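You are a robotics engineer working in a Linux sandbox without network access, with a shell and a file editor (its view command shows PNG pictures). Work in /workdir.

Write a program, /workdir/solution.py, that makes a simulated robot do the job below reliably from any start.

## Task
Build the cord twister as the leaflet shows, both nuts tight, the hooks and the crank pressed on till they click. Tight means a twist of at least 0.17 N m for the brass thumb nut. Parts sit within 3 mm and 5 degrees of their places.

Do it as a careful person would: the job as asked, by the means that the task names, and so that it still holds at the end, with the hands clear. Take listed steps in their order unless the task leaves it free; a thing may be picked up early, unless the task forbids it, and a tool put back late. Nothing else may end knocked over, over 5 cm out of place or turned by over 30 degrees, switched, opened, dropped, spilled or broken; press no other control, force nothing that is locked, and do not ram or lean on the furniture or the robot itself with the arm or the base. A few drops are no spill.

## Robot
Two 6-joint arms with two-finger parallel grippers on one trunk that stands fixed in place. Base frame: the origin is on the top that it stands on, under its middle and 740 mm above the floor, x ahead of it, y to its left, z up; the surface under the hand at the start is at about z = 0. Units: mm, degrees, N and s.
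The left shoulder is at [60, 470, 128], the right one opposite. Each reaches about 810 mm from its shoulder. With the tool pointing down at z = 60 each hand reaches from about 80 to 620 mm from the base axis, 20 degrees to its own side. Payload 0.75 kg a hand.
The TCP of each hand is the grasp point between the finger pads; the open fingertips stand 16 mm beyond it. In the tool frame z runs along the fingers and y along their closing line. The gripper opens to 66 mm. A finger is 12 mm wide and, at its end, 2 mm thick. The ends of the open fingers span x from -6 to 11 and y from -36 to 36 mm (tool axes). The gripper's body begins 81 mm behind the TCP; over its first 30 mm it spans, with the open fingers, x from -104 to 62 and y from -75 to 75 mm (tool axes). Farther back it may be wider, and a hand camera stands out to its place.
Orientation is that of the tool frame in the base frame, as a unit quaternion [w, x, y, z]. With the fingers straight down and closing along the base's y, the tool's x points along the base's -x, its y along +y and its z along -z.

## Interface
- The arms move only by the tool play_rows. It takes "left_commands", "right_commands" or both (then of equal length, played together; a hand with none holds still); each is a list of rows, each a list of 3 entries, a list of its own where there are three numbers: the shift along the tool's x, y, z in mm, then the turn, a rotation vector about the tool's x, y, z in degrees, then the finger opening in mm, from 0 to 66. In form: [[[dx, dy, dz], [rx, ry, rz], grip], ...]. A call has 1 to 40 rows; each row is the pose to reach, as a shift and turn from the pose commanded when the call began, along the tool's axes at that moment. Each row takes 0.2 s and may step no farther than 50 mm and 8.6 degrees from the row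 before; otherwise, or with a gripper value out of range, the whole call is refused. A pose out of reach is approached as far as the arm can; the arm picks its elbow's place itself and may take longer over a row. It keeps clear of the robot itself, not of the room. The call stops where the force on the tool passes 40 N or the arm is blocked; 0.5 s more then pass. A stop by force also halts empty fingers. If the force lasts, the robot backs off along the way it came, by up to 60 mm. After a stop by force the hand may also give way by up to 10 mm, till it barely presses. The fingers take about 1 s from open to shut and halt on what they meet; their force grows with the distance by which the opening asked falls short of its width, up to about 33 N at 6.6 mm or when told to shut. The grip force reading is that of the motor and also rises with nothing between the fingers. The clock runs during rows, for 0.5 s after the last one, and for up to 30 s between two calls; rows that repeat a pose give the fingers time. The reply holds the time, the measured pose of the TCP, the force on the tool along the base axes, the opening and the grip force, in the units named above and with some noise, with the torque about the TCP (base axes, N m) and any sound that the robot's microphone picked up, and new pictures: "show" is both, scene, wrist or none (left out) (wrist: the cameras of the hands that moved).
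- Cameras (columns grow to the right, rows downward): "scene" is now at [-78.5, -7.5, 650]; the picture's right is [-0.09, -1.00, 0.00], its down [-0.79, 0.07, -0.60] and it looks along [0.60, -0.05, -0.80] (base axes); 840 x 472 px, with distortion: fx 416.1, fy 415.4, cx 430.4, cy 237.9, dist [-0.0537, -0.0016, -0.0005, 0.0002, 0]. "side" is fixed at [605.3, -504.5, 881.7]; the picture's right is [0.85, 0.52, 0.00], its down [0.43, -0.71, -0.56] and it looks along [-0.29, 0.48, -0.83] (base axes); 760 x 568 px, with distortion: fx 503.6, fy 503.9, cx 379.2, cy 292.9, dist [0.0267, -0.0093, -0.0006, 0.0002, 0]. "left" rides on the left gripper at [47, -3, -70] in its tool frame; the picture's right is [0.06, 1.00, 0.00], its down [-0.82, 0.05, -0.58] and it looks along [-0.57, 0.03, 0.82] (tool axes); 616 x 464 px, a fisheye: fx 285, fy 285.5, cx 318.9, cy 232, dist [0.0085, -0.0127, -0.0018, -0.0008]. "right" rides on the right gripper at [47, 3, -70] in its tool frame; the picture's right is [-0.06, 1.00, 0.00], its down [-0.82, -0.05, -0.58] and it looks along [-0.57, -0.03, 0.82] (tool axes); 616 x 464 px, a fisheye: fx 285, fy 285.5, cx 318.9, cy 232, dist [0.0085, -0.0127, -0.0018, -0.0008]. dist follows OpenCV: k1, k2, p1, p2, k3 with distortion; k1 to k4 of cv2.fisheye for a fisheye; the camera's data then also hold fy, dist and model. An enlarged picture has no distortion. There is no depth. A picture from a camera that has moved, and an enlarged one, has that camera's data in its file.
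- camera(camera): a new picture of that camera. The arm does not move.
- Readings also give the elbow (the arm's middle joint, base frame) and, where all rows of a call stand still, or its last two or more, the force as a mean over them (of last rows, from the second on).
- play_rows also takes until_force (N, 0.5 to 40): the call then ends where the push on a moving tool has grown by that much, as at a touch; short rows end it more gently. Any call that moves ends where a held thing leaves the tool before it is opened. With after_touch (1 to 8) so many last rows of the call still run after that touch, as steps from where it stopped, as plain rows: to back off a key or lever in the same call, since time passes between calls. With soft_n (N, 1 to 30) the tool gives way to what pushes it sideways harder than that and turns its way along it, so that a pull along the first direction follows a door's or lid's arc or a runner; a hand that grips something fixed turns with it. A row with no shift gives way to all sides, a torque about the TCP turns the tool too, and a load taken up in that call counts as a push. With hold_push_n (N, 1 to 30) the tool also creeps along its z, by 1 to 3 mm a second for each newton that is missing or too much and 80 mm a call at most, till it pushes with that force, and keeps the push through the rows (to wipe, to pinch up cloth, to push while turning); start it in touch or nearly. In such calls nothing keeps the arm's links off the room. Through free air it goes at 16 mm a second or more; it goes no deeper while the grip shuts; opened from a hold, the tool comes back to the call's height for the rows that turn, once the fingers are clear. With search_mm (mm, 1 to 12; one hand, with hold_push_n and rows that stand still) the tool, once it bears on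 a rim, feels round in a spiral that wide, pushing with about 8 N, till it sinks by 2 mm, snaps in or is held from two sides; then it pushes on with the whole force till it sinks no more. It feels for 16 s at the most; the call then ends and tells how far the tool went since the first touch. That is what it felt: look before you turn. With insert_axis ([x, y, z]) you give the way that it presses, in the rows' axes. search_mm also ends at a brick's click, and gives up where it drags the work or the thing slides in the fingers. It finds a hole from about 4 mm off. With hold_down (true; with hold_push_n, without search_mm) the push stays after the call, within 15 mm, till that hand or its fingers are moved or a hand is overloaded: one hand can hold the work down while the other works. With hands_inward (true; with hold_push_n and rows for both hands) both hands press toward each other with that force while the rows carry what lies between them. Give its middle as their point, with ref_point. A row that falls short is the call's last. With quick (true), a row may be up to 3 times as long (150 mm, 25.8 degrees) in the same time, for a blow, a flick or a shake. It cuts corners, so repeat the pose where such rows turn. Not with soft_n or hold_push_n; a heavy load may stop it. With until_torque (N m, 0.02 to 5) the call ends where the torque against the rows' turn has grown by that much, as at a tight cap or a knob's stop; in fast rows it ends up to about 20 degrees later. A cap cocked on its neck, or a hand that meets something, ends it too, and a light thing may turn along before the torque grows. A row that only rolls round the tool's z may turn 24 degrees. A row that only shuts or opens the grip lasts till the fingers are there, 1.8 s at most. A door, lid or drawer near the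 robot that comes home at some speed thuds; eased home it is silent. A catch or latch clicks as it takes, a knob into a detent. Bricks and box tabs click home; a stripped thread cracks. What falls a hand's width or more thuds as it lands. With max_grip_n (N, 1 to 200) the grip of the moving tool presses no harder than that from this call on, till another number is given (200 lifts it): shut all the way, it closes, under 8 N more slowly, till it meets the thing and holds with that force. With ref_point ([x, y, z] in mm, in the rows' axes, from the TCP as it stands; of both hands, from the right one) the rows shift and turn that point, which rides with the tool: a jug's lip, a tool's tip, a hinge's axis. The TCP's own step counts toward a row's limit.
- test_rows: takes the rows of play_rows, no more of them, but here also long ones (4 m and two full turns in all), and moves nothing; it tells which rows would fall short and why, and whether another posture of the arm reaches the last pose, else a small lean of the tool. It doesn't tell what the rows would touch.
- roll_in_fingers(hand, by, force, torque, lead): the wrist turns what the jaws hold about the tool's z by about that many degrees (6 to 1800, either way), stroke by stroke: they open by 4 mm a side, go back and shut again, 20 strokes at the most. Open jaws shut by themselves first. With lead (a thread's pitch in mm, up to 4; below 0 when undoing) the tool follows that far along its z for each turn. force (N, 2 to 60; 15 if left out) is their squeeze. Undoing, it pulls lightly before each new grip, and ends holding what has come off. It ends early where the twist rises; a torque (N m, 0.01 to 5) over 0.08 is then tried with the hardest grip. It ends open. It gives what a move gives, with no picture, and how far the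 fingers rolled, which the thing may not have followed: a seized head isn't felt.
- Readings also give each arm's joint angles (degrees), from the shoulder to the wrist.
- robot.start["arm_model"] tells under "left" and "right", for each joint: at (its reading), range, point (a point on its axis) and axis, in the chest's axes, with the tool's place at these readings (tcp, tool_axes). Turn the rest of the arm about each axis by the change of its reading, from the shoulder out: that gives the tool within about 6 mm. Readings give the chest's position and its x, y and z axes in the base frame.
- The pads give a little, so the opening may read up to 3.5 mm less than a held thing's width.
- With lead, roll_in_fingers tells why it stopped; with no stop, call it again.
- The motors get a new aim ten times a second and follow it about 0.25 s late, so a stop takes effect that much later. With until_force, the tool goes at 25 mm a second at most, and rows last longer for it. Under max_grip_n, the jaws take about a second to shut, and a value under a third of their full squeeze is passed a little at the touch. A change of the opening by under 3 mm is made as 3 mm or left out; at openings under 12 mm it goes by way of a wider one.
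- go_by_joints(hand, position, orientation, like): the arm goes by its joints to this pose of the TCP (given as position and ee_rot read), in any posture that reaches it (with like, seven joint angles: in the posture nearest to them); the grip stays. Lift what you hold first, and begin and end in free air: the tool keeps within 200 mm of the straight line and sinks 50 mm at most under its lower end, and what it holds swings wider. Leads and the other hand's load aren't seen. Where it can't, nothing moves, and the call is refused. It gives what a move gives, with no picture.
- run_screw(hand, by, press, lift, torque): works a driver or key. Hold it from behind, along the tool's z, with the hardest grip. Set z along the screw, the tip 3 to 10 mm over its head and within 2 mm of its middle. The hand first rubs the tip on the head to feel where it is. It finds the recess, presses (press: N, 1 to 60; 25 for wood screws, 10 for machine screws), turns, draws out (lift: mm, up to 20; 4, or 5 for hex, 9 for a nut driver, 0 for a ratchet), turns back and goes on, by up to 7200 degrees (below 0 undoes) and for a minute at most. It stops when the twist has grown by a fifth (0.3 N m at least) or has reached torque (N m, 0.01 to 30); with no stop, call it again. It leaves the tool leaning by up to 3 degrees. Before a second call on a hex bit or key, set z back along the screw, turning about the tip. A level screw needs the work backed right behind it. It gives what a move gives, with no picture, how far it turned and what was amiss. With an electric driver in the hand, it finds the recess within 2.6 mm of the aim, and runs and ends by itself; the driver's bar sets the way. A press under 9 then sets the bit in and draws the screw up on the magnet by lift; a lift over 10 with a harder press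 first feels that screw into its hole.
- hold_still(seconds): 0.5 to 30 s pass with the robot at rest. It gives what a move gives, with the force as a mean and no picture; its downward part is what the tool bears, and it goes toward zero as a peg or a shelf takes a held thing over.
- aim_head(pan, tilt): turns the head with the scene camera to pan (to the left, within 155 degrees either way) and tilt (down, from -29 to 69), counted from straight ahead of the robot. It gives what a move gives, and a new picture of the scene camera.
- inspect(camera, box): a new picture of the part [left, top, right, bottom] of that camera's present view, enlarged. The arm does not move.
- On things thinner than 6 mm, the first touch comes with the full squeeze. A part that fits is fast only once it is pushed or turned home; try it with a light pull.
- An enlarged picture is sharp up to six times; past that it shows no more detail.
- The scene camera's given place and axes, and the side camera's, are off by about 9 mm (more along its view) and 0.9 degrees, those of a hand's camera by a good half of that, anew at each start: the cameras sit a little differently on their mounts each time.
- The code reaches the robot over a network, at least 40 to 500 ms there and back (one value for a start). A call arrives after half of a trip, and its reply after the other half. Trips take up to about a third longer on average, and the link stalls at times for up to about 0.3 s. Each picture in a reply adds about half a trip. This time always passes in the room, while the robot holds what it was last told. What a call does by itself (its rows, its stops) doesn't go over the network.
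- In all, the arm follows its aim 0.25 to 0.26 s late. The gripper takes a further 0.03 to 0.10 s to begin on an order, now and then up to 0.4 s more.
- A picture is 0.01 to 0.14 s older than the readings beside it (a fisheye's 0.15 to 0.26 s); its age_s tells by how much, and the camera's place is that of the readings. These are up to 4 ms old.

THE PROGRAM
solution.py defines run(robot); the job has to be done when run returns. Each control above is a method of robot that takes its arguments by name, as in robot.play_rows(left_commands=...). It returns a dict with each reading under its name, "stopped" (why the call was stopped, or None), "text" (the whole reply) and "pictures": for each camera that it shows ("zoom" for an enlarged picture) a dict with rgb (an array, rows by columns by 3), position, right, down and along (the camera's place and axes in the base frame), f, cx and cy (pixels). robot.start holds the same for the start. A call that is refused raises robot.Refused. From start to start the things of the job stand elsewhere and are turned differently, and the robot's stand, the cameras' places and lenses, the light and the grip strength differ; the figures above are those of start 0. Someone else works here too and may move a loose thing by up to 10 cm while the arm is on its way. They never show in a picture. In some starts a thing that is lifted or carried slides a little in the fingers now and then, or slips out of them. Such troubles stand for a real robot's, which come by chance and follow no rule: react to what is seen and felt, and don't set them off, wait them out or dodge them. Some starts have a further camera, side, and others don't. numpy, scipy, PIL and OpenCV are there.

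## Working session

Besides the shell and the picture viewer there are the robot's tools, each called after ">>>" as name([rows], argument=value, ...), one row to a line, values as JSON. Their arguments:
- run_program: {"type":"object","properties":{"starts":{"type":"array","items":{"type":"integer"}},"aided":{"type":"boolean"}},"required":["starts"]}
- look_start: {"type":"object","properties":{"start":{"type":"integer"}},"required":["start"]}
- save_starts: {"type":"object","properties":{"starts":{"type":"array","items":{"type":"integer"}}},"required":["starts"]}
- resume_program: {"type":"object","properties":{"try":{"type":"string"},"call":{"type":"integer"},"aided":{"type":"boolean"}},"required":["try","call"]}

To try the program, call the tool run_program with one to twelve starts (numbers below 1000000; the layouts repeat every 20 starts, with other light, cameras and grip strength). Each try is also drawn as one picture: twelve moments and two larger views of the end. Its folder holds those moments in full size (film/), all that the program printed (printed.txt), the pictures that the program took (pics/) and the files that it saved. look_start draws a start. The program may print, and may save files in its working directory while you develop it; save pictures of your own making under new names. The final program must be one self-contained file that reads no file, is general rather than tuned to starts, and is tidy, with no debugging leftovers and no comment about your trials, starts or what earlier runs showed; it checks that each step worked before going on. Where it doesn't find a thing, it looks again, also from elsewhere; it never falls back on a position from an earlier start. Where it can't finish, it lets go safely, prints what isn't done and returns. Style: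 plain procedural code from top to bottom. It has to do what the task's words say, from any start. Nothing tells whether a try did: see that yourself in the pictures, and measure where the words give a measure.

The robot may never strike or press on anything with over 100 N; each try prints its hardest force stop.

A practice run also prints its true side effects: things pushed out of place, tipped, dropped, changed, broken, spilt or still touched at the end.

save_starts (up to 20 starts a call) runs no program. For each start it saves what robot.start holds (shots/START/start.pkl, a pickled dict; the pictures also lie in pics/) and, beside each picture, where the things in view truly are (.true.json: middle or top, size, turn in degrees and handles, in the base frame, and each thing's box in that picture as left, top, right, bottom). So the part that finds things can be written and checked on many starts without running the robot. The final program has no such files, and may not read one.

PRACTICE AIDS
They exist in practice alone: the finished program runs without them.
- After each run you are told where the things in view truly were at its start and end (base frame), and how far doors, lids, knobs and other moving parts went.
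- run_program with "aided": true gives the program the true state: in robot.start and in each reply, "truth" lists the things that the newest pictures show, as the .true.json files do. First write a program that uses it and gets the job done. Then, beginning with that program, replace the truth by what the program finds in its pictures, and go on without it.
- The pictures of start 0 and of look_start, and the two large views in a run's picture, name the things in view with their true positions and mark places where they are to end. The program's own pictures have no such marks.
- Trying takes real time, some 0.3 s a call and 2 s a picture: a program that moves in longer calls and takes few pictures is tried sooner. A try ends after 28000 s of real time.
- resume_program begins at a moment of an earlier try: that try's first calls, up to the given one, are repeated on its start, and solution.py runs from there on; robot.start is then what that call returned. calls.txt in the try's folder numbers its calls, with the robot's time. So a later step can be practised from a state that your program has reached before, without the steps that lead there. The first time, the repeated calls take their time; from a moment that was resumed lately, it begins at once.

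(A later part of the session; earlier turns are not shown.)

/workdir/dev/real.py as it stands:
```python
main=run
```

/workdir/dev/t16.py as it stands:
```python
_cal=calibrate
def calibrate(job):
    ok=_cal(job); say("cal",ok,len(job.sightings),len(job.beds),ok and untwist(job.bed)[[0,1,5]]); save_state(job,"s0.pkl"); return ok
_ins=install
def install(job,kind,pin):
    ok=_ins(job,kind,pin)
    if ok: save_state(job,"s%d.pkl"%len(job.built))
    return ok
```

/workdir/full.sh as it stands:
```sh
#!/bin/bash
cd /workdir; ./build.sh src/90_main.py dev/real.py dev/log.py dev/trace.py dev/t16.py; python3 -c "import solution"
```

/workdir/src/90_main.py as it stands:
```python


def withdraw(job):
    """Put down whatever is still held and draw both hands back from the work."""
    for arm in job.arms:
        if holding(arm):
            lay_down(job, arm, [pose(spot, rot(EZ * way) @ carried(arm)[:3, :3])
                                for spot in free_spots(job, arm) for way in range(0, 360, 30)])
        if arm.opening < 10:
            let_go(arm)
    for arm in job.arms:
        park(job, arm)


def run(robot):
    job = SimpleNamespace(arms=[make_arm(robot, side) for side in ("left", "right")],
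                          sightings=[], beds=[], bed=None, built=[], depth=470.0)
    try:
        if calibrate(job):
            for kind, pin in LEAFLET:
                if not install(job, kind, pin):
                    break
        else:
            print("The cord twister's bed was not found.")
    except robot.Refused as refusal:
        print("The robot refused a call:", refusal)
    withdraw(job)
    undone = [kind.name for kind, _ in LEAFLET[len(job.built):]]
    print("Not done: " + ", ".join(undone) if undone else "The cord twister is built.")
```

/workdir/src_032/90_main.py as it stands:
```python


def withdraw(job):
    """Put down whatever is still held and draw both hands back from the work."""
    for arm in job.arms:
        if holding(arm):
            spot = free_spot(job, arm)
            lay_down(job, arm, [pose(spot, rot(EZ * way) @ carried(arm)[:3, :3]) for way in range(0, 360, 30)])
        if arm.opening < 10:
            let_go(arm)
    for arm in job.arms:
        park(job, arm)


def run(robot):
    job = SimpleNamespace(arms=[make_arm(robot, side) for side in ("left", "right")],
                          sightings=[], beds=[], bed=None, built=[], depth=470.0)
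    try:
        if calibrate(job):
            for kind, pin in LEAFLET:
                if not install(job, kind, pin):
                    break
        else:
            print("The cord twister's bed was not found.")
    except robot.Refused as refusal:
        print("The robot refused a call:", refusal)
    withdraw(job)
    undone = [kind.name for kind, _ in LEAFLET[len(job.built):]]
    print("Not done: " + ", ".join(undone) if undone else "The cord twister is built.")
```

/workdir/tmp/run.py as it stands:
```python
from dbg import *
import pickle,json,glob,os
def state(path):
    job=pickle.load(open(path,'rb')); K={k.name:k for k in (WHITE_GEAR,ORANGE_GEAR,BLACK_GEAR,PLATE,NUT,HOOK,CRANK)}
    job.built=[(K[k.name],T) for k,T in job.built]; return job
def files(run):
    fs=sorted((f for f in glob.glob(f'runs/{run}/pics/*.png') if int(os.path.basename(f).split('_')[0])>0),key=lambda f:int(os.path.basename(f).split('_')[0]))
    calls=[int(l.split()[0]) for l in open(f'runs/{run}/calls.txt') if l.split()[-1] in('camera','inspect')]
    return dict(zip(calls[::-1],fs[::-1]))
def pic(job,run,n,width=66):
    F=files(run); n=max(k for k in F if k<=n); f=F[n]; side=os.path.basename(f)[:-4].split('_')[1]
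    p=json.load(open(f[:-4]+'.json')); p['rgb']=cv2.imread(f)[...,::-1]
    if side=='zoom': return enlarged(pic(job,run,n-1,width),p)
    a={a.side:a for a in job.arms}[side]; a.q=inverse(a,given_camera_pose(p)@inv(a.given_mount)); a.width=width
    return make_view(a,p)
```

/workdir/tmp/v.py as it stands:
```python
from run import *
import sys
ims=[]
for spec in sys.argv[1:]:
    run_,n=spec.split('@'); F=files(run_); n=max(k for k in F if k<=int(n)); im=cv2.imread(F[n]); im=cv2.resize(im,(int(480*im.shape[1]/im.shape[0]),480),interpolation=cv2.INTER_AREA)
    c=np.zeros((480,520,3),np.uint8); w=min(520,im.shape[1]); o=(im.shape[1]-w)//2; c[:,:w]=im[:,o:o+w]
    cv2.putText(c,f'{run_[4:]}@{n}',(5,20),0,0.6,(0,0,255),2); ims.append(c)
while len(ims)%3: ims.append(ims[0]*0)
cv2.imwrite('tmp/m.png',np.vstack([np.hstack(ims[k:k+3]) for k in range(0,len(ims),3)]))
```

>>> run_program(starts=[21,22,30,31,32,33,34,35,36,37], aided=true)

```text
start 21: the program ran to its end; ended at 2305 s after 1098 calls; force stops 0; side effects: none; picture: runs/033_start21/film.png
truly, at the start (base frame, mm): cord twister bed middle [376.0, 97.0, 26.0], turned -90.0 degrees; plain white gear middle [338.0, 393.0, 12.0], turned -58.0 degrees; plain white gear middle [413.0, 354.0, 12.0], turned -169.0 degrees; orange hook gear middle [476.0, 486.0, 23.0], turned 94.0 degrees; orange hook gear middle [412.0, 473.0, 23.0], turned 140.0 degrees; orange hook gear middle [345.0, 474.0, 23.0], turned 41.0 degrees; large black gear middle [303.0, 313.0, 23.0], turned 165.0 degrees; cover plate middle [365.0, -285.0, 17.0], turned 0.0 degrees; brass thumb nut middle [377.0, -207.0, 13.0], turned -23.0 degrees; brass thumb nut middle [331.0, -128.0, 13.0], turned -99.0 degrees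; red hook middle [432.0, -89.0, 8.0], turned -51.0 degrees; red hook middle [371.0, -141.0, 14.0], turned 88.0 degrees; red hook middle [366.0, -83.0, 8.0], turned 92.0 degrees; black crank middle [287.0, -85.0, 11.0], turned -29.0 degrees; parts board middle [365.0, 375.0, 7.0], turned -90.0 degrees; parts board middle [365.0, -215.0, 10.0], turned -90.0 degrees
truly, at the end (base frame, mm): cord twister bed middle [370.0, 96.0, 26.0], turned -91.0 degrees; plain white gear middle [371.0, 140.0, 24.0], turned -137.0 degrees; plain white gear middle [370.0, 80.0, 24.0], turned -166.0 degrees; orange hook gear middle [371.0, 110.0, 35.0], turned 28.0 degrees; orange hook gear middle [398.0, 156.0, 35.0], turned 155.0 degrees; orange hook gear middle [345.0, 156.0, 35.0], turned -1.0 degrees; large black gear middle [369.0, 42.0, 35.0], turned 147.0 degrees; cover plate middle [371.0, 93.0, 34.0], turned -91.0 degrees; brass thumb nut middle [372.0, 202.0, 44.0], turned 8.0 degrees; brass thumb nut middle [368.0, -18.0, 44.0], turned -120.0 degrees; red hook middle [345.0, 156.0, 60.0], turned 173.0 degrees; red hook middle [398.0, 156.0, 60.0], turned 39.0 degrees; red hook middle [371.0, 110.0, 60.0], turned 146.0 degrees; black crank middle [358.0, 34.0, 60.0], turned -143.0 degrees; parts board middle [365.0, 375.0, 7.0], turned -90.0 degrees; yellow t-shirt middle [362.0, 691.0, 32.0], its own corners (two of the hem, then the upper outer ends) [[441.0, 695.0, 1.0], [369.0, 687.0, 1.0], [313.0, 789.0, 1.0], [417.0, 614.0, 1.0]], the middle of its top edge [278.0, 714.0, 5.0], 20% lying open
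The cord twister is built.

start 22: the program ran to its end; ended at 2096 s after 934 calls; force stops 0; side effects: none; picture: runs/033_start22/film.png
truly, at the start (base frame, mm): cord twister bed middle [275.0, 29.0, 26.0], turned -105.0 degrees; plain white gear middle [433.0, 313.0, 12.0], turned -53.0 degrees; plain white gear middle [266.0, 234.0, 12.0], turned 75.0 degrees; orange hook gear middle [316.0, 326.0, 23.0], turned -140.0 degrees; orange hook gear middle [411.0, 207.0, 23.0], turned -170.0 degrees; orange hook gear middle [375.0, 343.0, 23.0], turned -101.0 degrees; large black gear middle [255.0, 398.0, 23.0], turned 27.0 degrees; cover plate middle [301.0, -343.0, 17.0], turned -2.0 degrees; brass thumb nut middle [297.0, -266.0, 13.0], turned -108.0 degrees; brass thumb nut middle [354.0, -149.0, 11.0], turned -175.0 degrees; red hook middle [459.0, -203.0, 8.0], turned -168.0 degrees; red hook middle [420.0, -272.0, 14.0], turned 7.0 degrees; red hook middle [284.0, -178.0, 14.0], turned 45.0 degrees; black crank middle [179.0, -199.0, 16.0], turned 147.0 degrees; parts board middle [315.0, 325.0, 7.0], turned -90.0 degrees; leaflet middle [579.0, 15.0, 133.0], turned -91.0 degrees
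truly, at the end (base frame, mm): cord twister bed middle [271.0, 29.0, 26.0], turned -105.0 degrees; plain white gear middle [267.0, 14.0, 24.0], turned 0.0 degrees; plain white gear middle [283.0, 73.0, 24.0], turned -1.0 degrees; orange hook gear middle [275.0, 44.0, 35.0], turned 134.0 degrees; orange hook gear middle [262.0, 94.0, 35.0], turned -164.0 degrees; orange hook gear middle [312.0, 80.0, 35.0], turned -76.0 degrees; large black gear middle [257.0, -23.0, 35.0], turned 14.0 degrees; cover plate middle [271.0, 26.0, 34.0], turned -106.0 degrees; brass thumb nut middle [240.0, -81.0, 44.0], turned -82.0 degrees; brass thumb nut middle [299.0, 131.0, 44.0], turned -145.0 degrees; red hook middle [241.0, 61.0, 24.0], turned -79.0 degrees; red hook middle [312.0, 80.0, 60.0], turned -161.0 degrees; red hook middle [262.0, 94.0, 60.0], turned 64.0 degrees; black crank middle [178.0, -199.0, 16.0], turned 147.0 degrees; parts board middle [316.0, 325.0, 7.0], turned -90.0 degrees; yellow t-shirt middle [312.0, 641.0, 32.0], its own corners (two of the hem, then the upper outer ends) [[391.0, 645.0, 1.0], [319.0, 637.0, 1.0], [263.0, 739.0, 1.0], [367.0, 564.0, 1.0]], the middle of its top edge [228.0, 664.0, 5.0], 20% lying open
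Not done: hook, crank

start 30: the program ran to its end; ended at 2148 s after 1055 calls; force stops 0; side effects: none; picture: runs/033_start30/film.png
truly, at the start (base frame, mm): cord twister bed middle [280.0, -13.0, 26.0], turned -36.0 degrees; plain white gear middle [392.0, 403.0, 10.0], turned -167.0 degrees; plain white gear middle [342.0, 227.0, 12.0], turned -179.0 degrees; orange hook gear middle [409.0, 330.0, 23.0], turned 25.0 degrees; orange hook gear middle [287.0, 220.0, 23.0], turned 27.0 degrees; orange hook gear middle [418.0, 213.0, 23.0], turned 12.0 degrees; large black gear middle [267.0, 339.0, 23.0], turned 87.0 degrees; cover plate middle [315.0, -385.0, 17.0], turned 0.0 degrees; brass thumb nut middle [431.0, -182.0, 7.0], turned -156.0 degrees; brass thumb nut middle [263.0, -241.0, 13.0], turned -155.0 degrees; red hook middle [270.0, -280.0, 14.0], turned 139.0 degrees; red hook middle [443.0, -251.0, 14.0], turned 37.0 degrees; red hook middle [375.0, -244.0, 14.0], turned 78.0 degrees; black crank middle [231.0, -297.0, 14.0], turned 157.0 degrees; parts board middle [315.0, 275.0, 7.0], turned -90.0 degrees; leaflet middle [570.0, -20.0, 133.0], turned -90.0 degrees
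truly, at the end (base frame, mm): cord twister bed middle [280.0, -12.0, 26.0], turned -39.0 degrees; plain white gear middle [292.0, -22.0, 24.0], turned 37.0 degrees; plain white gear middle [245.0, 16.0, 24.0], turned -173.0 degrees; orange hook gear middle [249.0, 46.0, 35.0], turned -8.0 degrees; orange hook gear middle [269.0, -3.0, 35.0], turned 21.0 degrees; orange hook gear middle [217.0, 5.0, 35.0], turned -69.0 degrees; large black gear middle [322.0, -46.0, 35.0], turned 42.0 degrees; cover plate middle [283.0, -14.0, 34.0], turned -39.0 degrees; brass thumb nut middle [369.0, -84.0, 44.0], turned 106.0 degrees; brass thumb nut middle [197.0, 54.0, 44.0], turned -137.0 degrees; red hook middle [269.0, -3.0, 60.0], turned -97.0 degrees; red hook middle [249.0, 46.0, 60.0], turned -117.0 degrees; red hook middle [217.0, 5.0, 60.0], turned 41.0 degrees; black crank middle [334.0, -53.0, 60.0], turned -33.0 degrees; yellow t-shirt middle [312.0, 591.0, 32.0], its own corners (two of the hem, then the upper outer ends) [[391.0, 595.0, 1.0], [319.0, 587.0, 1.0], [262.0, 689.0, 1.0], [367.0, 514.0, 1.0]], the middle of its top edge [228.0, 614.0, 5.0], 20% lying open; parts board middle [313.0, -317.0, 10.0], turned -90.0 degrees
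The cord twister is built.

start 31: the program ran to its end; ended at 2678 s after 1224 calls; force stops 0; side effects: none; picture: runs/033_start31/film.png
truly, at the start (base frame, mm): cord twister bed middle [319.0, 57.0, 26.0], turned 174.0 degrees; plain white gear middle [387.0, 244.0, 10.0], turned 52.0 degrees; plain white gear middle [325.0, 243.0, 10.0], turned -3.0 degrees; orange hook gear middle [342.0, 431.0, 23.0], turned -138.0 degrees; orange hook gear middle [305.0, 339.0, 23.0], turned -36.0 degrees; orange hook gear middle [444.0, 332.0, 23.0], turned 91.0 degrees; large black gear middle [480.0, 511.0, 21.0], turned 178.0 degrees; cover plate middle [365.0, -285.0, 17.0], turned 0.0 degrees; brass thumb nut middle [393.0, -98.0, 13.0], turned 14.0 degrees; brass thumb nut middle [356.0, -207.0, 13.0], turned 59.0 degrees; red hook middle [354.0, -166.0, 14.0], turned -125.0 degrees; red hook middle [344.0, -85.0, 8.0], turned -28.0 degrees; red hook middle [339.0, -133.0, 14.0], turned -56.0 degrees; black crank middle [199.0, -139.0, 8.0], turned 10.0 degrees; parts board middle [365.0, -215.0, 10.0], turned -90.0 degrees; parts board middle [365.0, 375.0, 7.0], turned -90.0 degrees
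truly, at the end (base frame, mm): cord twister bed middle [318.0, 63.0, 26.0], turned 175.0 degrees; plain white gear middle [363.0, 59.0, 24.0], turned 73.0 degrees; plain white gear middle [302.0, 64.0, 24.0], turned 9.0 degrees; orange hook gear middle [380.0, 84.0, 35.0], turned 115.0 degrees; orange hook gear middle [332.0, 62.0, 35.0], turned -34.0 degrees; orange hook gear middle [376.0, 32.0, 35.0], turned -8.0 degrees; large black gear middle [264.0, 67.0, 35.0], turned -166.0 degrees; cover plate middle [315.0, 64.0, 34.0], turned 175.0 degrees; brass thumb nut middle [204.0, 72.0, 44.0], turned 31.0 degrees; brass thumb nut middle [423.0, 54.0, 44.0], turned 60.0 degrees; red hook middle [380.0, 84.0, 60.0], turned 158.0 degrees; red hook middle [332.0, 62.0, 60.0], turned 155.0 degrees; red hook middle [376.0, 32.0, 60.0], turned 178.0 degrees; black crank middle [194.0, -136.0, 8.0], turned 3.0 degrees; parts board middle [365.0, 375.0, 7.0], turned -90.0 degrees; yellow t-shirt middle [362.0, 691.0, 32.0], its own corners (two of the hem, then the upper outer ends) [[441.0, 695.0, 1.0], [369.0, 687.0, 1.0], [313.0, 789.0, 1.0], [417.0, 614.0, 1.0]], the middle of its top edge [278.0, 714.0, 5.0], 20% lying open
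Not done: crank

start 32: the program ran to its end; ended at 2293 s after 1116 calls; force stops 0; side effects: none; picture: runs/033_start32/film.png
truly, at the start (base frame, mm): cord twister bed middle [360.0, 76.0, 26.0], turned 22.0 degrees; plain white gear middle [438.0, 214.0, 12.0], turned -8.0 degrees; plain white gear middle [470.0, 397.0, 12.0], turned 171.0 degrees; orange hook gear middle [369.0, 439.0, 23.0], turned 81.0 degrees; orange hook gear middle [313.0, 219.0, 23.0], turned -156.0 degrees; orange hook gear middle [312.0, 327.0, 23.0], turned 130.0 degrees; large black gear middle [380.0, 362.0, 23.0], turned -79.0 degrees; cover plate middle [350.0, -350.0, 17.0], turned -6.0 degrees; brass thumb nut middle [490.0, -135.0, 7.0], turned -93.0 degrees; brass thumb nut middle [331.0, -225.0, 13.0], turned -81.0 degrees; red hook middle [435.0, -262.0, 14.0], turned -82.0 degrees; red hook middle [387.0, -173.0, 14.0], turned -178.0 degrees; red hook middle [334.0, -183.0, 14.0], turned 27.0 degrees; black crank middle [252.0, -144.0, 12.0], turned 139.0 degrees; parts board middle [365.0, 325.0, 7.0], turned -90.0 degrees; parts board middle [357.0, -280.0, 10.0], turned -96.0 degrees
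truly, at the end (base frame, mm): cord twister bed middle [357.0, 81.0, 26.0], turned 22.0 degrees; plain white gear middle [372.0, 87.0, 24.0], turned 7.0 degrees; plain white gear middle [315.0, 64.0, 24.0], turned 67.0 degrees; orange hook gear middle [291.0, 83.0, 35.0], turned 19.0 degrees; orange hook gear middle [311.0, 35.0, 35.0], turned 174.0 degrees; orange hook gear middle [343.0, 76.0, 35.0], turned 173.0 degrees; large black gear middle [407.0, 101.0, 35.0], turned -97.0 degrees; cover plate middle [361.0, 84.0, 34.0], turned 22.0 degrees; brass thumb nut middle [463.0, 123.0, 44.0], turned -4.0 degrees; brass thumb nut middle [258.0, 42.0, 44.0], turned -64.0 degrees; red hook middle [291.0, 83.0, 60.0], turned -133.0 degrees; red hook middle [311.0, 34.0, 60.0], turned -112.0 degrees; red hook middle [343.0, 76.0, 60.0], turned -160.0 degrees; black crank middle [419.0, 95.0, 60.0], turned -26.0 degrees; parts board middle [363.0, 325.0, 7.0], turned -90.0 degrees; yellow t-shirt middle [362.0, 641.0, 32.0], its own corners (two of the hem, then the upper outer ends) [[441.0, 646.0, 1.0], [369.0, 637.0, 1.0], [312.0, 739.0, 1.0], [417.0, 564.0, 1.0]], the middle of its top edge [278.0, 664.0, 5.0], 20% lying open
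The cord twister is built.

start 33: the program ran to its end; ended at 2026 s after 1020 calls; force stops 0; side effects: none; picture: runs/033_start33/film.png
truly, at the start (base frame, mm): cord twister bed middle [319.0, 39.0, 26.0], turned 76.0 degrees; plain white gear middle [438.0, 268.0, 12.0], turned -19.0 degrees; plain white gear middle [304.0, 230.0, 12.0], turned -66.0 degrees; orange hook gear middle [389.0, 362.0, 23.0], turned -13.0 degrees; orange hook gear middle [436.0, 433.0, 23.0], turned -134.0 degrees; orange hook gear middle [371.0, 458.0, 20.0], turned 170.0 degrees; large black gear middle [330.0, 391.0, 23.0], turned -94.0 degrees; cover plate middle [346.0, -348.0, 17.0], turned -3.0 degrees; brass thumb nut middle [478.0, -235.0, 13.0], turned 179.0 degrees; brass thumb nut middle [359.0, -236.0, 13.0], turned 99.0 degrees; red hook middle [403.0, -255.0, 14.0], turned 52.0 degrees; red hook middle [367.0, -190.0, 14.0], turned -131.0 degrees; red hook middle [452.0, -296.0, 14.0], turned -90.0 degrees; black crank middle [214.0, -242.0, 16.0], turned 30.0 degrees; parts board middle [350.0, -278.0, 10.0], turned -93.0 degrees; parts board middle [365.0, 325.0, 7.0], turned -90.0 degrees
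truly, at the end (base frame, mm): cord twister bed middle [315.0, 39.0, 26.0], turned 77.0 degrees; plain white gear middle [319.0, 55.0, 24.0], turned 60.0 degrees; plain white gear middle [305.0, -4.0, 24.0], turned -58.0 degrees; orange hook gear middle [327.0, -25.0, 35.0], turned -74.0 degrees; orange hook gear middle [275.0, -13.0, 35.0], turned -133.0 degrees; orange hook gear middle [312.0, 26.0, 35.0], turned 77.0 degrees; large black gear middle [328.0, 92.0, 35.0], turned -123.0 degrees; cover plate middle [316.0, 43.0, 34.0], turned 76.0 degrees; brass thumb nut middle [342.0, 150.0, 44.0], turned -85.0 degrees; brass thumb nut middle [290.0, -64.0, 44.0], turned 111.0 degrees; red hook middle [327.0, -25.0, 60.0], turned 82.0 degrees; red hook middle [312.0, 26.0, 60.0], turned 46.0 degrees; red hook middle [275.0, -13.0, 60.0], turned -131.0 degrees; black crank middle [314.0, 89.0, 60.0], turned -170.0 degrees; parts board middle [364.0, 324.0, 7.0], turned -91.0 degrees; parts board middle [350.0, -278.0, 10.0], turned -93.0 degrees
The cord twister is built.

start 34: the program ran to its end; ended at 2031 s after 1017 calls; force stops 0; side effects: none; picture: runs/033_start34/film.png
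truly, at the start (base frame, mm): cord twister bed middle [278.0, 53.0, 26.0], turned -4.0 degrees; plain white gear middle [265.0, 235.0, 12.0], turned -69.0 degrees; plain white gear middle [374.0, 213.0, 12.0], turned -124.0 degrees; orange hook gear middle [342.0, 352.0, 23.0], turned 139.0 degrees; orange hook gear middle [421.0, 382.0, 23.0], turned 136.0 degrees; orange hook gear middle [299.0, 145.0, 21.0], turned 176.0 degrees; large black gear middle [257.0, 320.0, 23.0], turned 86.0 degrees; cover plate middle [315.0, -385.0, 17.0], turned 0.0 degrees; brass thumb nut middle [378.0, -186.0, 9.0], turned -113.0 degrees; brass thumb nut middle [372.0, -284.0, 13.0], turned -84.0 degrees; red hook middle [315.0, -318.0, 14.0], turned 109.0 degrees; red hook middle [433.0, -191.0, 8.0], turned 34.0 degrees; red hook middle [292.0, -218.0, 14.0], turned 50.0 degrees; black crank middle [241.0, -307.0, 14.0], turned -106.0 degrees; parts board middle [315.0, 275.0, 7.0], turned -90.0 degrees; leaflet middle [576.0, -12.0, 133.0], turned -90.0 degrees
truly, at the end (base frame, mm): cord twister bed middle [278.0, 59.0, 26.0], turned -3.0 degrees; plain white gear middle [233.0, 61.0, 24.0], turned -138.0 degrees; plain white gear middle [293.0, 58.0, 24.0], turned -168.0 degrees; orange hook gear middle [216.0, 37.0, 35.0], turned 58.0 degrees; orange hook gear middle [263.0, 60.0, 35.0], turned 117.0 degrees; orange hook gear middle [219.0, 89.0, 35.0], turned -155.0 degrees; large black gear middle [331.0, 56.0, 35.0], turned 78.0 degrees; cover plate middle [282.0, 60.0, 34.0], turned -3.0 degrees; brass thumb nut middle [172.0, 65.0, 44.0], turned -129.0 degrees; brass thumb nut middle [391.0, 53.0, 44.0], turned -155.0 degrees; red hook middle [216.0, 37.0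, 60.0], turned 115.0 degrees; red hook middle [219.0, 89.0, 60.0], turned 151.0 degrees; red hook middle [263.0, 60.0, 60.0], turned -146.0 degrees; black crank middle [321.0, 46.0, 60.0], turned -135.0 degrees; yellow t-shirt middle [312.0, 591.0, 32.0], its own corners (two of the hem, then the upper outer ends) [[391.0, 595.0, 1.0], [319.0, 587.0, 1.0], [263.0, 689.0, 1.0], [367.0, 514.0, 1.0]], the middle of its top edge [228.0, 614.0, 5.0], 20% lying open; parts board middle [314.0, -316.0, 10.0], turned -90.0 degrees
The cord twister is built.

start 35: the program ran to its end; ended at 2015 s after 980 calls; force stops 0; side effects: none; picture: runs/033_start35/film.png
truly, at the start (base frame, mm): cord twister bed middle [348.0, 8.0, 26.0], turned 154.0 degrees; plain white gear middle [454.0, 266.0, 12.0], turned -107.0 degrees; plain white gear middle [343.0, 198.0, 12.0], turned 95.0 degrees; orange hook gear middle [456.0, 449.0, 21.0], turned 171.0 degrees; orange hook gear middle [426.0, 185.0, 21.0], turned 84.0 degrees; orange hook gear middle [428.0, 364.0, 23.0], turned -70.0 degrees; large black gear middle [332.0, 411.0, 23.0], turned 67.0 degrees; cover plate middle [322.0, -341.0, 17.0], turned -13.0 degrees; brass thumb nut middle [518.0, -286.0, 7.0], turned -140.0 degrees; brass thumb nut middle [318.0, -217.0, 13.0], turned -93.0 degrees; red hook middle [323.0, -260.0, 14.0], turned 82.0 degrees; red hook middle [318.0, -144.0, 8.0], turned -21.0 degrees; red hook middle [395.0, -174.0, 14.0], turned 44.0 degrees; black crank middle [262.0, -219.0, 14.0], turned 110.0 degrees; parts board middle [355.0, 313.0, 7.0], turned -88.0 degrees; parts board middle [338.0, -273.0, 10.0], turned -103.0 degrees
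truly, at the end (base frame, mm): cord twister bed middle [347.0, 8.0, 26.0], turned 151.0 degrees; plain white gear middle [333.0, 15.0, 24.0], turned -104.0 degrees; plain white gear middle [386.0, -14.0, 24.0], turned -15.0 degrees; orange hook gear middle [359.0, 0.0, 35.0], turned -149.0 degrees; orange hook gear middle [412.0, 2.0, 35.0], turned -179.0 degrees; orange hook gear middle [387.0, -44.0, 35.0], turned -120.0 degrees; large black gear middle [300.0, 34.0, 35.0], turned 12.0 degrees; cover plate middle [343.0, 10.0, 34.0], turned 151.0 degrees; brass thumb nut middle [439.0, -44.0, 44.0], turned -22.0 degrees; brass thumb nut middle [247.0, 63.0, 44.0], turned -81.0 degrees; red hook middle [412.0, 1.0, 60.0], turned -174.0 degrees; red hook middle [360.0, 0.0, 60.0], turned 88.0 degrees; red hook middle [387.0, -45.0, 60.0], turned -152.0 degrees; black crank middle [291.0, 45.0, 60.0], turned 128.0 degrees; parts board middle [355.0, 313.0, 7.0], turned -88.0 degrees; parts board middle [337.0, -274.0, 10.0], turned -103.0 degrees
The cord twister is built.

start 36: the program ran to its end; ended at 2896 s after 1241 calls; force stops 0; side effects: none; picture: runs/033_start36/film.png
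truly, at the start (base frame, mm): cord twister bed middle [309.0, 32.0, 26.0], turned -1.0 degrees; plain white gear middle [359.0, 351.0, 12.0], turned -169.0 degrees; plain white gear middle [408.0, 503.0, 10.0], turned -83.0 degrees; orange hook gear middle [250.0, 353.0, 23.0], turned -23.0 degrees; orange hook gear middle [377.0, 271.0, 23.0], turned -163.0 degrees; orange hook gear middle [435.0, 242.0, 20.0], turned -179.0 degrees; large black gear middle [309.0, 244.0, 21.0], turned 38.0 degrees; cover plate middle [282.0, -298.0, 17.0], turned -1.0 degrees; brass thumb nut middle [275.0, -181.0, 13.0], turned -161.0 degrees; brass thumb nut middle [363.0, -211.0, 13.0], turned -27.0 degrees; red hook middle [484.0, -171.0, 8.0], turned -79.0 degrees; red hook middle [388.0, -123.0, 14.0], turned -116.0 degrees; red hook middle [402.0, -198.0, 14.0], turned 101.0 degrees; black crank middle [165.0, -108.0, 16.0], turned -147.0 degrees; parts board middle [283.0, -228.0, 10.0], turned -91.0 degrees; parts board middle [315.0, 375.0, 7.0], turned -90.0 degrees
truly, at the end (base frame, mm): cord twister bed middle [374.0, 14.0, 26.0], turned 0.0 degrees; plain white gear middle [330.0, 14.0, 24.0], turned 104.0 degrees; plain white gear middle [390.0, 14.0, 24.0], turned -45.0 degrees; orange hook gear middle [314.0, -12.0, 35.0], turned -89.0 degrees; orange hook gear middle [314.0, 41.0, 35.0], turned 177.0 degrees; orange hook gear middle [360.0, 15.0, 35.0], turned -150.0 degrees; large black gear middle [428.0, 14.0, 35.0], turned 78.0 degrees; cover plate middle [379.0, 15.0, 34.0], turned 0.0 degrees; brass thumb nut middle [488.0, 14.0, 44.0], turned 29.0 degrees; brass thumb nut middle [268.0, 15.0, 44.0], turned 5.0 degrees; red hook middle [360.0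, 15.0, 60.0], turned -138.0 degrees; red hook middle [315.0, -12.0, 60.0], turned -35.0 degrees; red hook middle [314.0, 41.0, 60.0], turned -177.0 degrees; black crank middle [415.0, 9.0, 60.0], turned -159.0 degrees; parts board middle [314.0, 375.0, 7.0], turned -90.0 degrees; parts board middle [287.0, -225.0, 10.0], turned -89.0 degrees
The cord twister is built.

start 37: the program ran to its end; ended at 1939 s after 983 calls; force stops 0; side effects: none; picture: runs/033_start37/film.png
truly, at the start (base frame, mm): cord twister bed middle [278.0, -39.0, 26.0], turned 17.0 degrees; plain white gear middle [414.0, 146.0, 10.0], turned -156.0 degrees; plain white gear middle [310.0, 147.0, 10.0], turned 5.0 degrees; orange hook gear middle [349.0, 330.0, 23.0], turned 132.0 degrees; orange hook gear middle [400.0, 200.0, 23.0], turned -90.0 degrees; orange hook gear middle [267.0, 297.0, 23.0], turned 11.0 degrees; large black gear middle [277.0, 389.0, 23.0], turned 52.0 degrees; cover plate middle [312.0, -422.0, 17.0], turned -2.0 degrees; brass thumb nut middle [299.0, -310.0, 13.0], turned -83.0 degrees; brass thumb nut middle [377.0, -316.0, 13.0], turned -91.0 degrees; red hook middle [461.0, -276.0, 11.0], turned -125.0 degrees; red hook middle [261.0, -342.0, 14.0], turned -9.0 degrees; red hook middle [299.0, -354.0, 14.0], turned -114.0 degrees; black crank middle [159.0, -289.0, 13.0], turned 43.0 degrees; parts board middle [315.0, 275.0, 7.0], turned -90.0 degrees; leaflet middle [570.0, -20.0, 133.0], turned -90.0 degrees
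truly, at the end (base frame, mm): cord twister bed middle [277.0, -47.0, 26.0], turned 14.0 degrees; plain white gear middle [293.0, -43.0, 24.0], turned -121.0 degrees; plain white gear middle [234.0, -57.0, 24.0], turned -2.0 degrees; orange hook gear middle [225.0, -87.0, 35.0], turned 74.0 degrees; orange hook gear middle [213.0, -35.0, 35.0], turned -106.0 degrees; orange hook gear middle [264.0, -50.0, 35.0], turned 43.0 degrees; large black gear middle [330.0, -34.0, 35.0], turned 14.0 degrees; cover plate middle [282.0, -45.0, 34.0], turned 14.0 degrees; brass thumb nut middle [388.0, -20.0, 44.0], turned -68.0 degrees; brass thumb nut middle [175.0, -72.0, 44.0], turned -58.0 degrees; red hook middle [264.0, -50.0, 60.0], turned -84.0 degrees; red hook middle [213.0, -35.0, 60.0], turned 34.0 degrees; red hook middle [225.0, -87.0, 60.0], turned -137.0 degrees; black crank middle [328.0, -48.0, 60.0], turned -96.0 degrees; yellow t-shirt middle [312.0, 591.0, 32.0], its own corners (two of the hem, then the upper outer ends) [[391.0, 595.0, 1.0], [319.0, 587.0, 1.0], [263.0, 689.0, 1.0], [367.0, 514.0, 1.0]], the middle of its top edge [228.0, 614.0, 5.0], 20% lying open; parts board middle [314.0, -352.0, 10.0], turned -92.0 degrees
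The cord twister is built.
```

```bash
cd /workdir
echo == 22; sed -n '/STATE s11/,$p' runs/033_start22/trace.txt | grep -v lag | cut -c1-210 | head -40; echo == 31;  sed -n '/STATE s12/,$p' runs/033_start31/trace.txt | grep -vE "lag|free_spots|find " | cut -c1-190 | head -34; echo == 36; grep -nE "MOVED|STATE|seek_bed" runs/033_start36/trace.txt | cut -c1-90 | tr '\n' '|' | sed -E 's/ +/ /g'
```

```text
== 22
[830 4382] STATE s11.pkl at call 830
[844 4426]   fit_part hook s0.86 n125 [ 463.6 -224.6    7.7] t92 h101 | err [ 0.9 -2.7 -0.9] true t90 y-168.0
[844 4426]  find hook [ 463.6 -224.6    7.7] t92 h101
[844 4426]  plan_move none
[847 4439]   free_spots [[266, -284], [318, -254], [312, -324], [268, -374], [326, -390], [358, -204]]
[847 4444]  plan_relay ENDS 23.6 right yaw11 pitch-10 q[  37.   27.   95.   -8.   49. -157.] to [ 259.8 -273.7   11. ] t90 h-59
[858 4485]   reach_round s0.76 n127 moved [-1.1 -0.7  1.9] grip-in-hand [-2.   0.4 -3.5] F[ 0.1 -0.2 -1.7]
[860 4493]  pick True w38.6
[865 4533]  lower False off 3.0
[871 4550]  fit_part hook s0.95 n133 [ 256.2 -275.8   14.8] t91 h-58 | err [-1.6 -0.1  0.3] true t92 y32.0
[871 4550]  plan_move 10.5 right yaw-58 pitch45 q[  14.   11.  133.   45.   64. -147.]
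[881 4587]   reach_round s0.81 n147 moved [-0.2 -0.5 -0.3] grip-in-hand [ 0.3  0.1 -2.5] F[ 0.3 -0.5 -1.6]
[883 4594]  pick True w14.6
[889 4628]   load s0.82 n84 [-2.   0.1  0.4] turn [-1.4 -0.3  1.7] [280.5  41.9  80.6] t1 h147 | err [ 1.2  0.1 -4.1] true t0 y-142.0
[895 4669]   load s0.77 n82 [-2.4  0.1  0.8] turn [ 0.  -0.3  0.2] [278.4  44.1  60.2] t1 h147 | err [ 2.1 -0.1 -4.5] true t1 y-142.0
[898 4678]   lower True off -0.0
[899 4689]   press 5 [279.8  46.7  48.9] t1 h146 F[1.5 1.4 7.6] 
[900 4800]       >> play_rows the right tool went since the first touch: [-2.2, -0.1, -0.2]
[900 4800]   press 5 [278.   46.6  48.8] t1 h146 F[ -6.3 -10.1   7.1] 
[901 4808]  put_on True
[908 4828]  fit_part hook s0.12 n18 [272.2  43.3  53.9] t7 h143 | err [ 10.3 -48.2  13.1] true t0 y64.0
[912 4842]  fit_part hook s0.36 n47 [258.8  53.6  57.1] t25 h168 | err [  2.8 -45.8  14.7] true t0 y64.0
[916 4858]  fit_part hook s0.27 n33 [276.6  42.2  54.2] t13 h113 | err [ 10.1 -51.2  13. ] true t0 y64.0
[926 4900]   fit_part hook s0.85 n141 [263.   64.5  25.1] t89 h-168 | err [ 3.1 -0.3  1.4] true t90 y-79.0
[930 4930]   fit_part hook s0.81 n112 [262.8  64.5  24.9] t89 h-169 | err [ 2.9 -0.2  1.3] true t90 y-79.0
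[930 4930]  find hook [262.8  64.5  24.9] t89 h-169
[930 4930]  plan_move none
[933 4942]   free_spots [[246, 268], [306, 256], [268, 324]]
[933 4957]  plan_relay none
[933 4957] bring ==== hook None
== 31
[967 4568] STATE s12.pkl at call 967
[975 4599]   fit_part crank s0.77 n101 [ 186.4 -119.2    8.9] t88 h-79 | err [5.  2.9 0.4] true t89 y10.0
[975 4599]  plan_move 10.2 right yaw-79 pitch38 q[  48.    7.  136.   68.   34. -116.]
[985 4638]    lower False off 5.6
[985 4638]   reach_round s0.83 n104 moved [-0.6  0.1  0. ] grip-in-hand [5.5 2.8 0.2] F[ 3.5  2.2 -2.2]
[988 4654]  pick False w29.8
[997 4686]   fit_part crank s0.86 n114 [ 190.2 -113.1   10.2] t102 h-88 | err [4.7 4.3 0.8] true t89 y2.0
[997 4686]  plan_move 32.9 right yaw-88 pitch45 q[  48.    6.  143.   95.   32. -135.]
[1000 4713]  plan_relay 31.3 right yaw-88 pitch-0 q[ 65.  14. 114.  -3.  54. -29.] to [241.4   3.9   4.9] t90 h-148
[1011 4759]   reach_round s0.66 n81 moved [ 0.2 -1.5 -1.3] grip-in-hand [ 0.5  0.8 -0.2] F[ 2.6  5.  -0.3]
[1012 4772]   !! MOVED parts board [-2.  1.  2.]
[1014 4776]  pick False w29.8
[1022 4805]   fit_part crank s0.83 n109 [ 188.5 -113.6    9.3] t100 h-87 | err [5.3 4.  0.5] true t89 y3.0
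[1022 4805]  plan_move 45.0 right yaw-87 pitch45 q[  48.    6.  143.   94.   33. -135.]
[1025 4839]  plan_relay 46.9 right yaw-87 pitch20 q[ 58.   6. 129.  20.  33. -54.] to [300.5  -0.1   5. ] t90 h-167
[1039 4907]    lower False off 4.6
[1039 4907]   reach_round s0.63 n76 moved [ 0.4 -1.5 -0.7] grip-in-hand [ 5.8  1.7 -1.9] F[ 2.9  4.  -1.1]
[1042 4924]  pick False w29.6
[1051 4954]   fit_part crank s0.85 n111 [ 188.1 -113.8    9.4] t101 h-87 | err [4.8 3.8 0.6] true t89 y3.0
[1051 4954]  plan_move 63.4 right yaw-87 pitch45 q[  48.    6.  143.   94.   33. -135.]
[1054 4984]  plan_relay 61.9 right yaw-87 pitch20 q[ 58.   6. 129.  20.  33. -54.] to [314.5  -0.2   4.8] t90 h-167
[1065 5035]    lower False off 3.6
[1065 5035]   reach_round s0.46 n61 moved [ 0.6 -1.4 -1.1] grip-in-hand [3.  0.9 0.2] F[1.6 1.6 1.7]
[1068 5052]  pick False w29.6
[1076 5078]   fit_part crank s0.81 n108 [ 186.7 -113.9   10.1] t102 h-86 | err [4.7 3.9 0.6] true t89 y4.0
[1076 5078]  plan_move 81.2 right yaw-86 pitch45 q[  48.    7.  143.   93.   33. -135.]
[1079 5113]  plan_relay 78.6 right yaw-86 pitch10 q[ 62.   9. 122.   5.  43. -39.] to [314.1   0.2   5.2] t90 h-166
[1090 5163]    lower False off 3.3
[1090 5163]   reach_round s0.63 n80 moved [ 0.3 -1.1 -1.2] grip-in-hand [1.6 1.2 0.5] F[-0.5  0.3  1.1]
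[1091 5173]   !! MOVED parts board [-3.  1.  0.]
[1093 5179]  pick False w29.8
[1101 5204]   fit_part crank s0.83 n109 [ 185.6 -114.    10.9] t99 h-87 | err [4.7 3.9 0.9] true t89 y3.0
[1101 5204]  plan_move 94.1 right yaw-87 pitch45 q[  48.    7.  143.   95.   33. -135.]
[1104 5235]  plan_relay 93.4 right yaw-87 pitch-10 q[ 68.  19. 107.  -8.  65. -24.] to [302.2  -1.5   8.3] t90 h-167
== 36
2:[71 251] STATE s0.pkl at call 71|22:[141 517] STATE s1.pkl at call 141|35:[190 713] STATE s2.pkl at call 190|48:[229 868] STATE s3.pkl at call 229|63:[282 1085] STATE s4.pkl at call 282|76:[323 1237] STATE s5.pkl at call 323|90:[362 1401] STATE s6.pkl at call 362|108:[400 1585] STATE s7.pkl at call 400|130:[481 2117] !! MOVED cord twister bed [-1. 2. -2.]|149:[553 2728] STATE s8.pkl at call 553|172:[624 3103] !! MOVED cord twister bed [ 0. 2. -2.]|181:[655 3398] !! MOVED cord twister bed [0. 2. 2.]|203:[737 3878] STATE s9.pkl at call 737|212:[768 4004] !! MOVED parts board [3. 2. 2.]|236:[831 4305] STATE s10.pkl at call 831|251:[884 4515] !! MOVED parts board [2. 1. 2.]|274:[945 4810] STATE s11.pkl at call 945|297:[1013 5092] STATE s12.pkl at call 1013|305:[1049 5280] !! MOVED cord twister bed [ 66. -24. 4.]|306:[1049 5280] !! MOVED leaflet [34. 1. 0.]|370:[1189 6099] seek_bed True|428:[1239 6379] STATE s13.pkl at call 1239|
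```

```bash
cd /workdir && sed -n '297,428p' runs/033_start36/trace.txt | grep -vE "lag|free_spots|find " | cut -c1-175 | head -75; sed -n '1044,1051p' runs/033_start36/calls.txt
```

```text
[1013 5092] STATE s12.pkl at call 1013
[1028 5146]   fit_part crank s0.22 n23 [ 515.5 -587.9   15.1] t75 h20 | err [ 373.5 -484.4   -3.8] true t89 y-146.0
[1032 5167]   fit_part crank s0.20 n29 [ 498.4 -586.9   10.3] t62 h141 | err [ 308.6 -476.4   -2. ] true t89 y-146.0
[1036 5186]   fit_part crank s0.26 n29 [ 515.1 -588.4   13.2] t77 h12 | err [ 372.4 -487.5   -7. ] true t89 y-146.0
[1040 5206]   fit_part crank s0.22 n24 [ 483.8 -586.7   15.9] t80 h12 | err [ 340.7 -486.3   -5.2] true t89 y-146.0
[1048 5246]   fit_part crank s0.47 n67 [274.3   2.5  34.4] t68 h91 | err [121.7 127.3  28.2] true t89 y-146.0
[1049 5280]   !! MOVED cord twister bed [ 66. -24.   4.]
[1049 5280]   !! MOVED leaflet [34.  1.  0.]
[1049 5280]      >> play_rows stopped in row 7 (right hand): the arm was blocked (hand on something outside); the commanded pose is now the measured one
[1049 5280]      >> cut short right [60. 38. 61.  0. 71. -3.] [18.5  3.4 -3.1  1.2 15.4  0. ]
[1053 5297]   fit_part crank s0.44 n77 [549.1 -33.6  16.7] t83 h-101 | err [391.1  50.7  -3.3] true t89 y-146.0
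[1057 5328]   fit_part crank s0.68 n17 [243.2  32.8  17.7] t103 h-55 | err [ 98.5 132.2  -7.5] true t89 y-146.0
[1065 5384]   fit_part crank s0.71 n17 [325.6  37.3  10.3] t92 h141 | err [153.  167.8  -4.8] true t89 y-146.0
[1069 5424]   fit_part crank s0.42 n19 [430.8  23.1  13.2] t90 h34 | err [273.7 152.5  -6.8] true t89 y-146.0
[1073 5461]   fit_part crank s0.44 n57 [341.7 -21.6  29.7] t89 h90 | err [187.3 105.2  22.1] true t89 y-146.0
[1078 5545]   fit_part crank s0.29 n37 [ 519.8 -128.2   17.3] t109 h-176 | err [333.6  -8.5  -4. ] true t89 y-146.0
[1087 5588]   fit_part crank s0.29 n30 [ 316.  -578.8   19.7] t95 h-8 | err [ 167.6 -487.    -3.9] true t89 y-146.0
[1091 5608]   fit_part crank s0.20 n27 [ 195.2 -566.6   21.5] t121 h-78 | err [  46.7 -474.4   -3. ] true t89 y-146.0
[1095 5630]   fit_part crank s0.23 n26 [ 402.2 -584.    16.6] t81 h11 | err [ 259.1 -483.9   -4.5] true t89 y-146.0
[1099 5648]   fit_part crank s0.24 n25 [ 143.3 -574.5   20. ] t93 h-6 | err [  -1.3 -457.9   10.7] true t89 y-146.0
[1118 5728]   fit_part crank s0.45 n29 [291.6  21.8  16.3] t100 h-173 | err [107.5 112.6  -2. ] true t89 y-146.0
[1125 5815]   fit_part crank s0.35 n48 [518.7 -26.5  19.4] t110 h180 | err [333.8  66.6  -3.6] true t89 y-146.0
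[1137 5869]   fit_part crank s0.84 n121 [ 185.  -115.1   14.1] t89 h123 | err [-3.7  0.9 -0.6] true t89 y-146.0
[1137 5869]  plan_move none
[1140 5899]  plan_relay 18.8 right yaw123 pitch-0 q[ 77.  14. 112.  -1.  52. 131.] to [ 288.2 -242.2    9.2] t90 h-177
[1153 5969]   reach_round s0.99 n70 moved [ 1.3 -1.   0.3] grip-in-hand [ 0.3  0.5 -2.6] F[ 0.1 -1.8 -1.6]
[1155 5977]  pick True w13.4
[1159 6005]  lower True off 1.6
[1165 6018]  fit_part crank s0.80 n119 [ 282.4 -243.7   15.9] t88 h-177 | err [-3.8  1.2  1.1] true t89 y-86.0
[1165 6018]  plan_move 10.3 right yaw183 pitch38 q[ 71.  -5. 152. -68.  37. 121.]
[1168 6030]       >> play_rows the right upper arm leant on something, up to 25 N
[1175 6047]   reach_round s0.84 n114 moved [ 0.9 -0.5  0.5] grip-in-hand [-0.6 -0.1 -2.4] F[-0.3  2.3 -2.6]
[1177 6052]  pick True w13.4
[1178 6056]      >> play_rows the right upper arm leant on something, up to 37 N / hardest press of base, trunk or arm so far: 37 N / stopped in row 6 (right hand): the arm wa
[1178 6056]      >> cut short right [ 72. -21. 145. -49.  50.  93.] [ 27.9 -65.5  88.2 -97.7 -34.   16.4]
[1179 6060]      >> play_rows the right upper arm leant on something, up to 48 N / hardest press of base, trunk or arm so far: 47 N / stopped in row 5 (right hand): the arm wa
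[1179 6060]      >> cut short right [ 72. -21. 142. -46.  54.  88.] [ 27.9 -65.5  85.6 -94.4 -30.1  11.2]
[1180 6063]      >> play_rows the right upper arm leant on something, up to 41 N / hardest press of base, trunk or arm so far: 47 N / stopped in row 4 (right hand): the arm wa
[1180 6063]      >> cut short right [ 72. -21. 138. -42.  59.  82.] [ 27.7 -65.2  81.3 -90.9 -25.3   5.5]
[1181 6071]      >> play_rows the right upper arm leant on something, up to 23 N / hardest press of base, trunk or arm so far: 47 N
[1182 6076]      >> play_rows hardest press of base, trunk or arm so far: 47 N
[1183 6078]      >> hold_still hardest press of base, trunk or arm so far: 47 N
[1185 6082]   load s1.00 n41 [-0.2  0.2 -3.5] turn [-1.1  0.2  0.6] [356.2  38.4  84. ] t0 h-138 | err [-1.3  0.   2.9] true t2 y-135.0
[1185 6082]   bed s0.06 n10 [ 0.  -3.2  0.1  0.  -0.  -0.6]
[1186 6093]       >> play_rows hardest press of base, trunk or arm so far: 47 N
[1187 6094]       >> play_rows hardest press of base, trunk or arm so far: 47 N
[1188 6096]       >> hold_still hardest press of base, trunk or arm so far: 47 N
[1189 6099]   seek_bed True
[1190 6106]      >> play_rows hardest press of base, trunk or arm so far: 47 N
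[1191 6109]      >> play_rows hardest press of base, trunk or arm so far: 47 N
[1192 6111]      >> hold_still hardest press of base, trunk or arm so far: 47 N
[1194 6114]   load s1.00 n38 [-0.4  0.2 -3.1] turn [-0.2  0.2 -0. ] [422.5  18.2  84.6] t0 h-150 | err [-1.8  0.3  3.5] true t2 y-148.0
[1195 6131]      >> play_rows hardest press of base, trunk or arm so far: 47 N
[1196 6143]      >> play_rows hardest press of base, trunk or arm so far: 47 N
[1197 6150]      >> play_rows hardest press of base, trunk or arm so far: 47 N
[1198 6156]      >> play_rows hardest press of base, trunk or arm so far: 47 N
[1199 6158]      >> hold_still hardest press of base, trunk or arm so far: 47 N
[1201 6162]   load s1.00 n40 [-0.6  0.2 -2.7] turn [ 0.2 -0.1 -0.1] [426.2  14.5  64.3] t1 h-150 | err [-2.4  0.4  2. ] true t3 y-148.0
[1202 6168]       >> play_rows hardest press of base, trunk or arm so far: 47 N
[1203 6172]       >> play_rows hardest press of base, trunk or arm so far: 47 N
[1204 6176]       >> play_rows hardest press of base, trunk or arm so far: 47 N
[1204 6176]   lower True off 2.0
[1205 6187]       >> play_rows hardest press of base, trunk or arm so far: 47 N
[1205 6187]   press 5 [425.9  16.   44.1] t1 h-150 F[ 1.3 -1.5  8.9] 
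[1205 6187]  put_on True
[1206 6195]     >> play_rows hardest press of base, trunk or arm so far: 47 N
[1207 6201]     >> play_rows hardest press of base, trunk or arm so far: 47 N
[1208 6210]     >> play_rows hardest press of base, trunk or arm so far: 47 N
[1209 6212]     >> play_rows hardest press of base, trunk or arm so far: 47 N
[1210 6213]     >> hold_still hardest press of base, trunk or arm so far: 47 N
[1212 6217]  fit_part crank s0.97 n111 [425.6  15.   42.5] t1 h-160 | err [-2.7  0.9  1.3] true t0 y-159.0
[1212 6217] bring ==== crank [53.9  0.6 42.5] t1 h-159
[1212 6217]  from_the_top left lean 4 [50. 52. 34.  4. 91. 19.]
[1213 6220]      >> play_rows hardest press of base, trunk or arm so far: 47 N
[1214 6227]      >> play_rows hardest press of base, trunk or arm so far: 47 N
1044 2366.2 s camera
1045 2370.3 s play_rows
1046 2371.8 s hold_still
1047 2372.2 s camera
1048 2372.8 s inspect
1049 2389.3 s play_rows
1050 2392.1 s play_rows
1051 2393.5 s hold_still
```

```bash
cd /workdir && grep -E "camera|inspect" runs/033_start36/calls.txt | awk '$1>1013 && $1<1060 {printf "%s%s ",$1,substr($4,1,1)}'; ./py tmp/v.py 033_start36@1020 033_start36@1040 033_start36@1052 033_start22@889 033_start22@895 033_start22@930
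```

```text
1017c 1020c 1023c 1027c 1028i 1031c 1032i 1035c 1036i 1039c 1040i 1044c 1047c 1048i 1052c 1053i 1056c 1057i 
```

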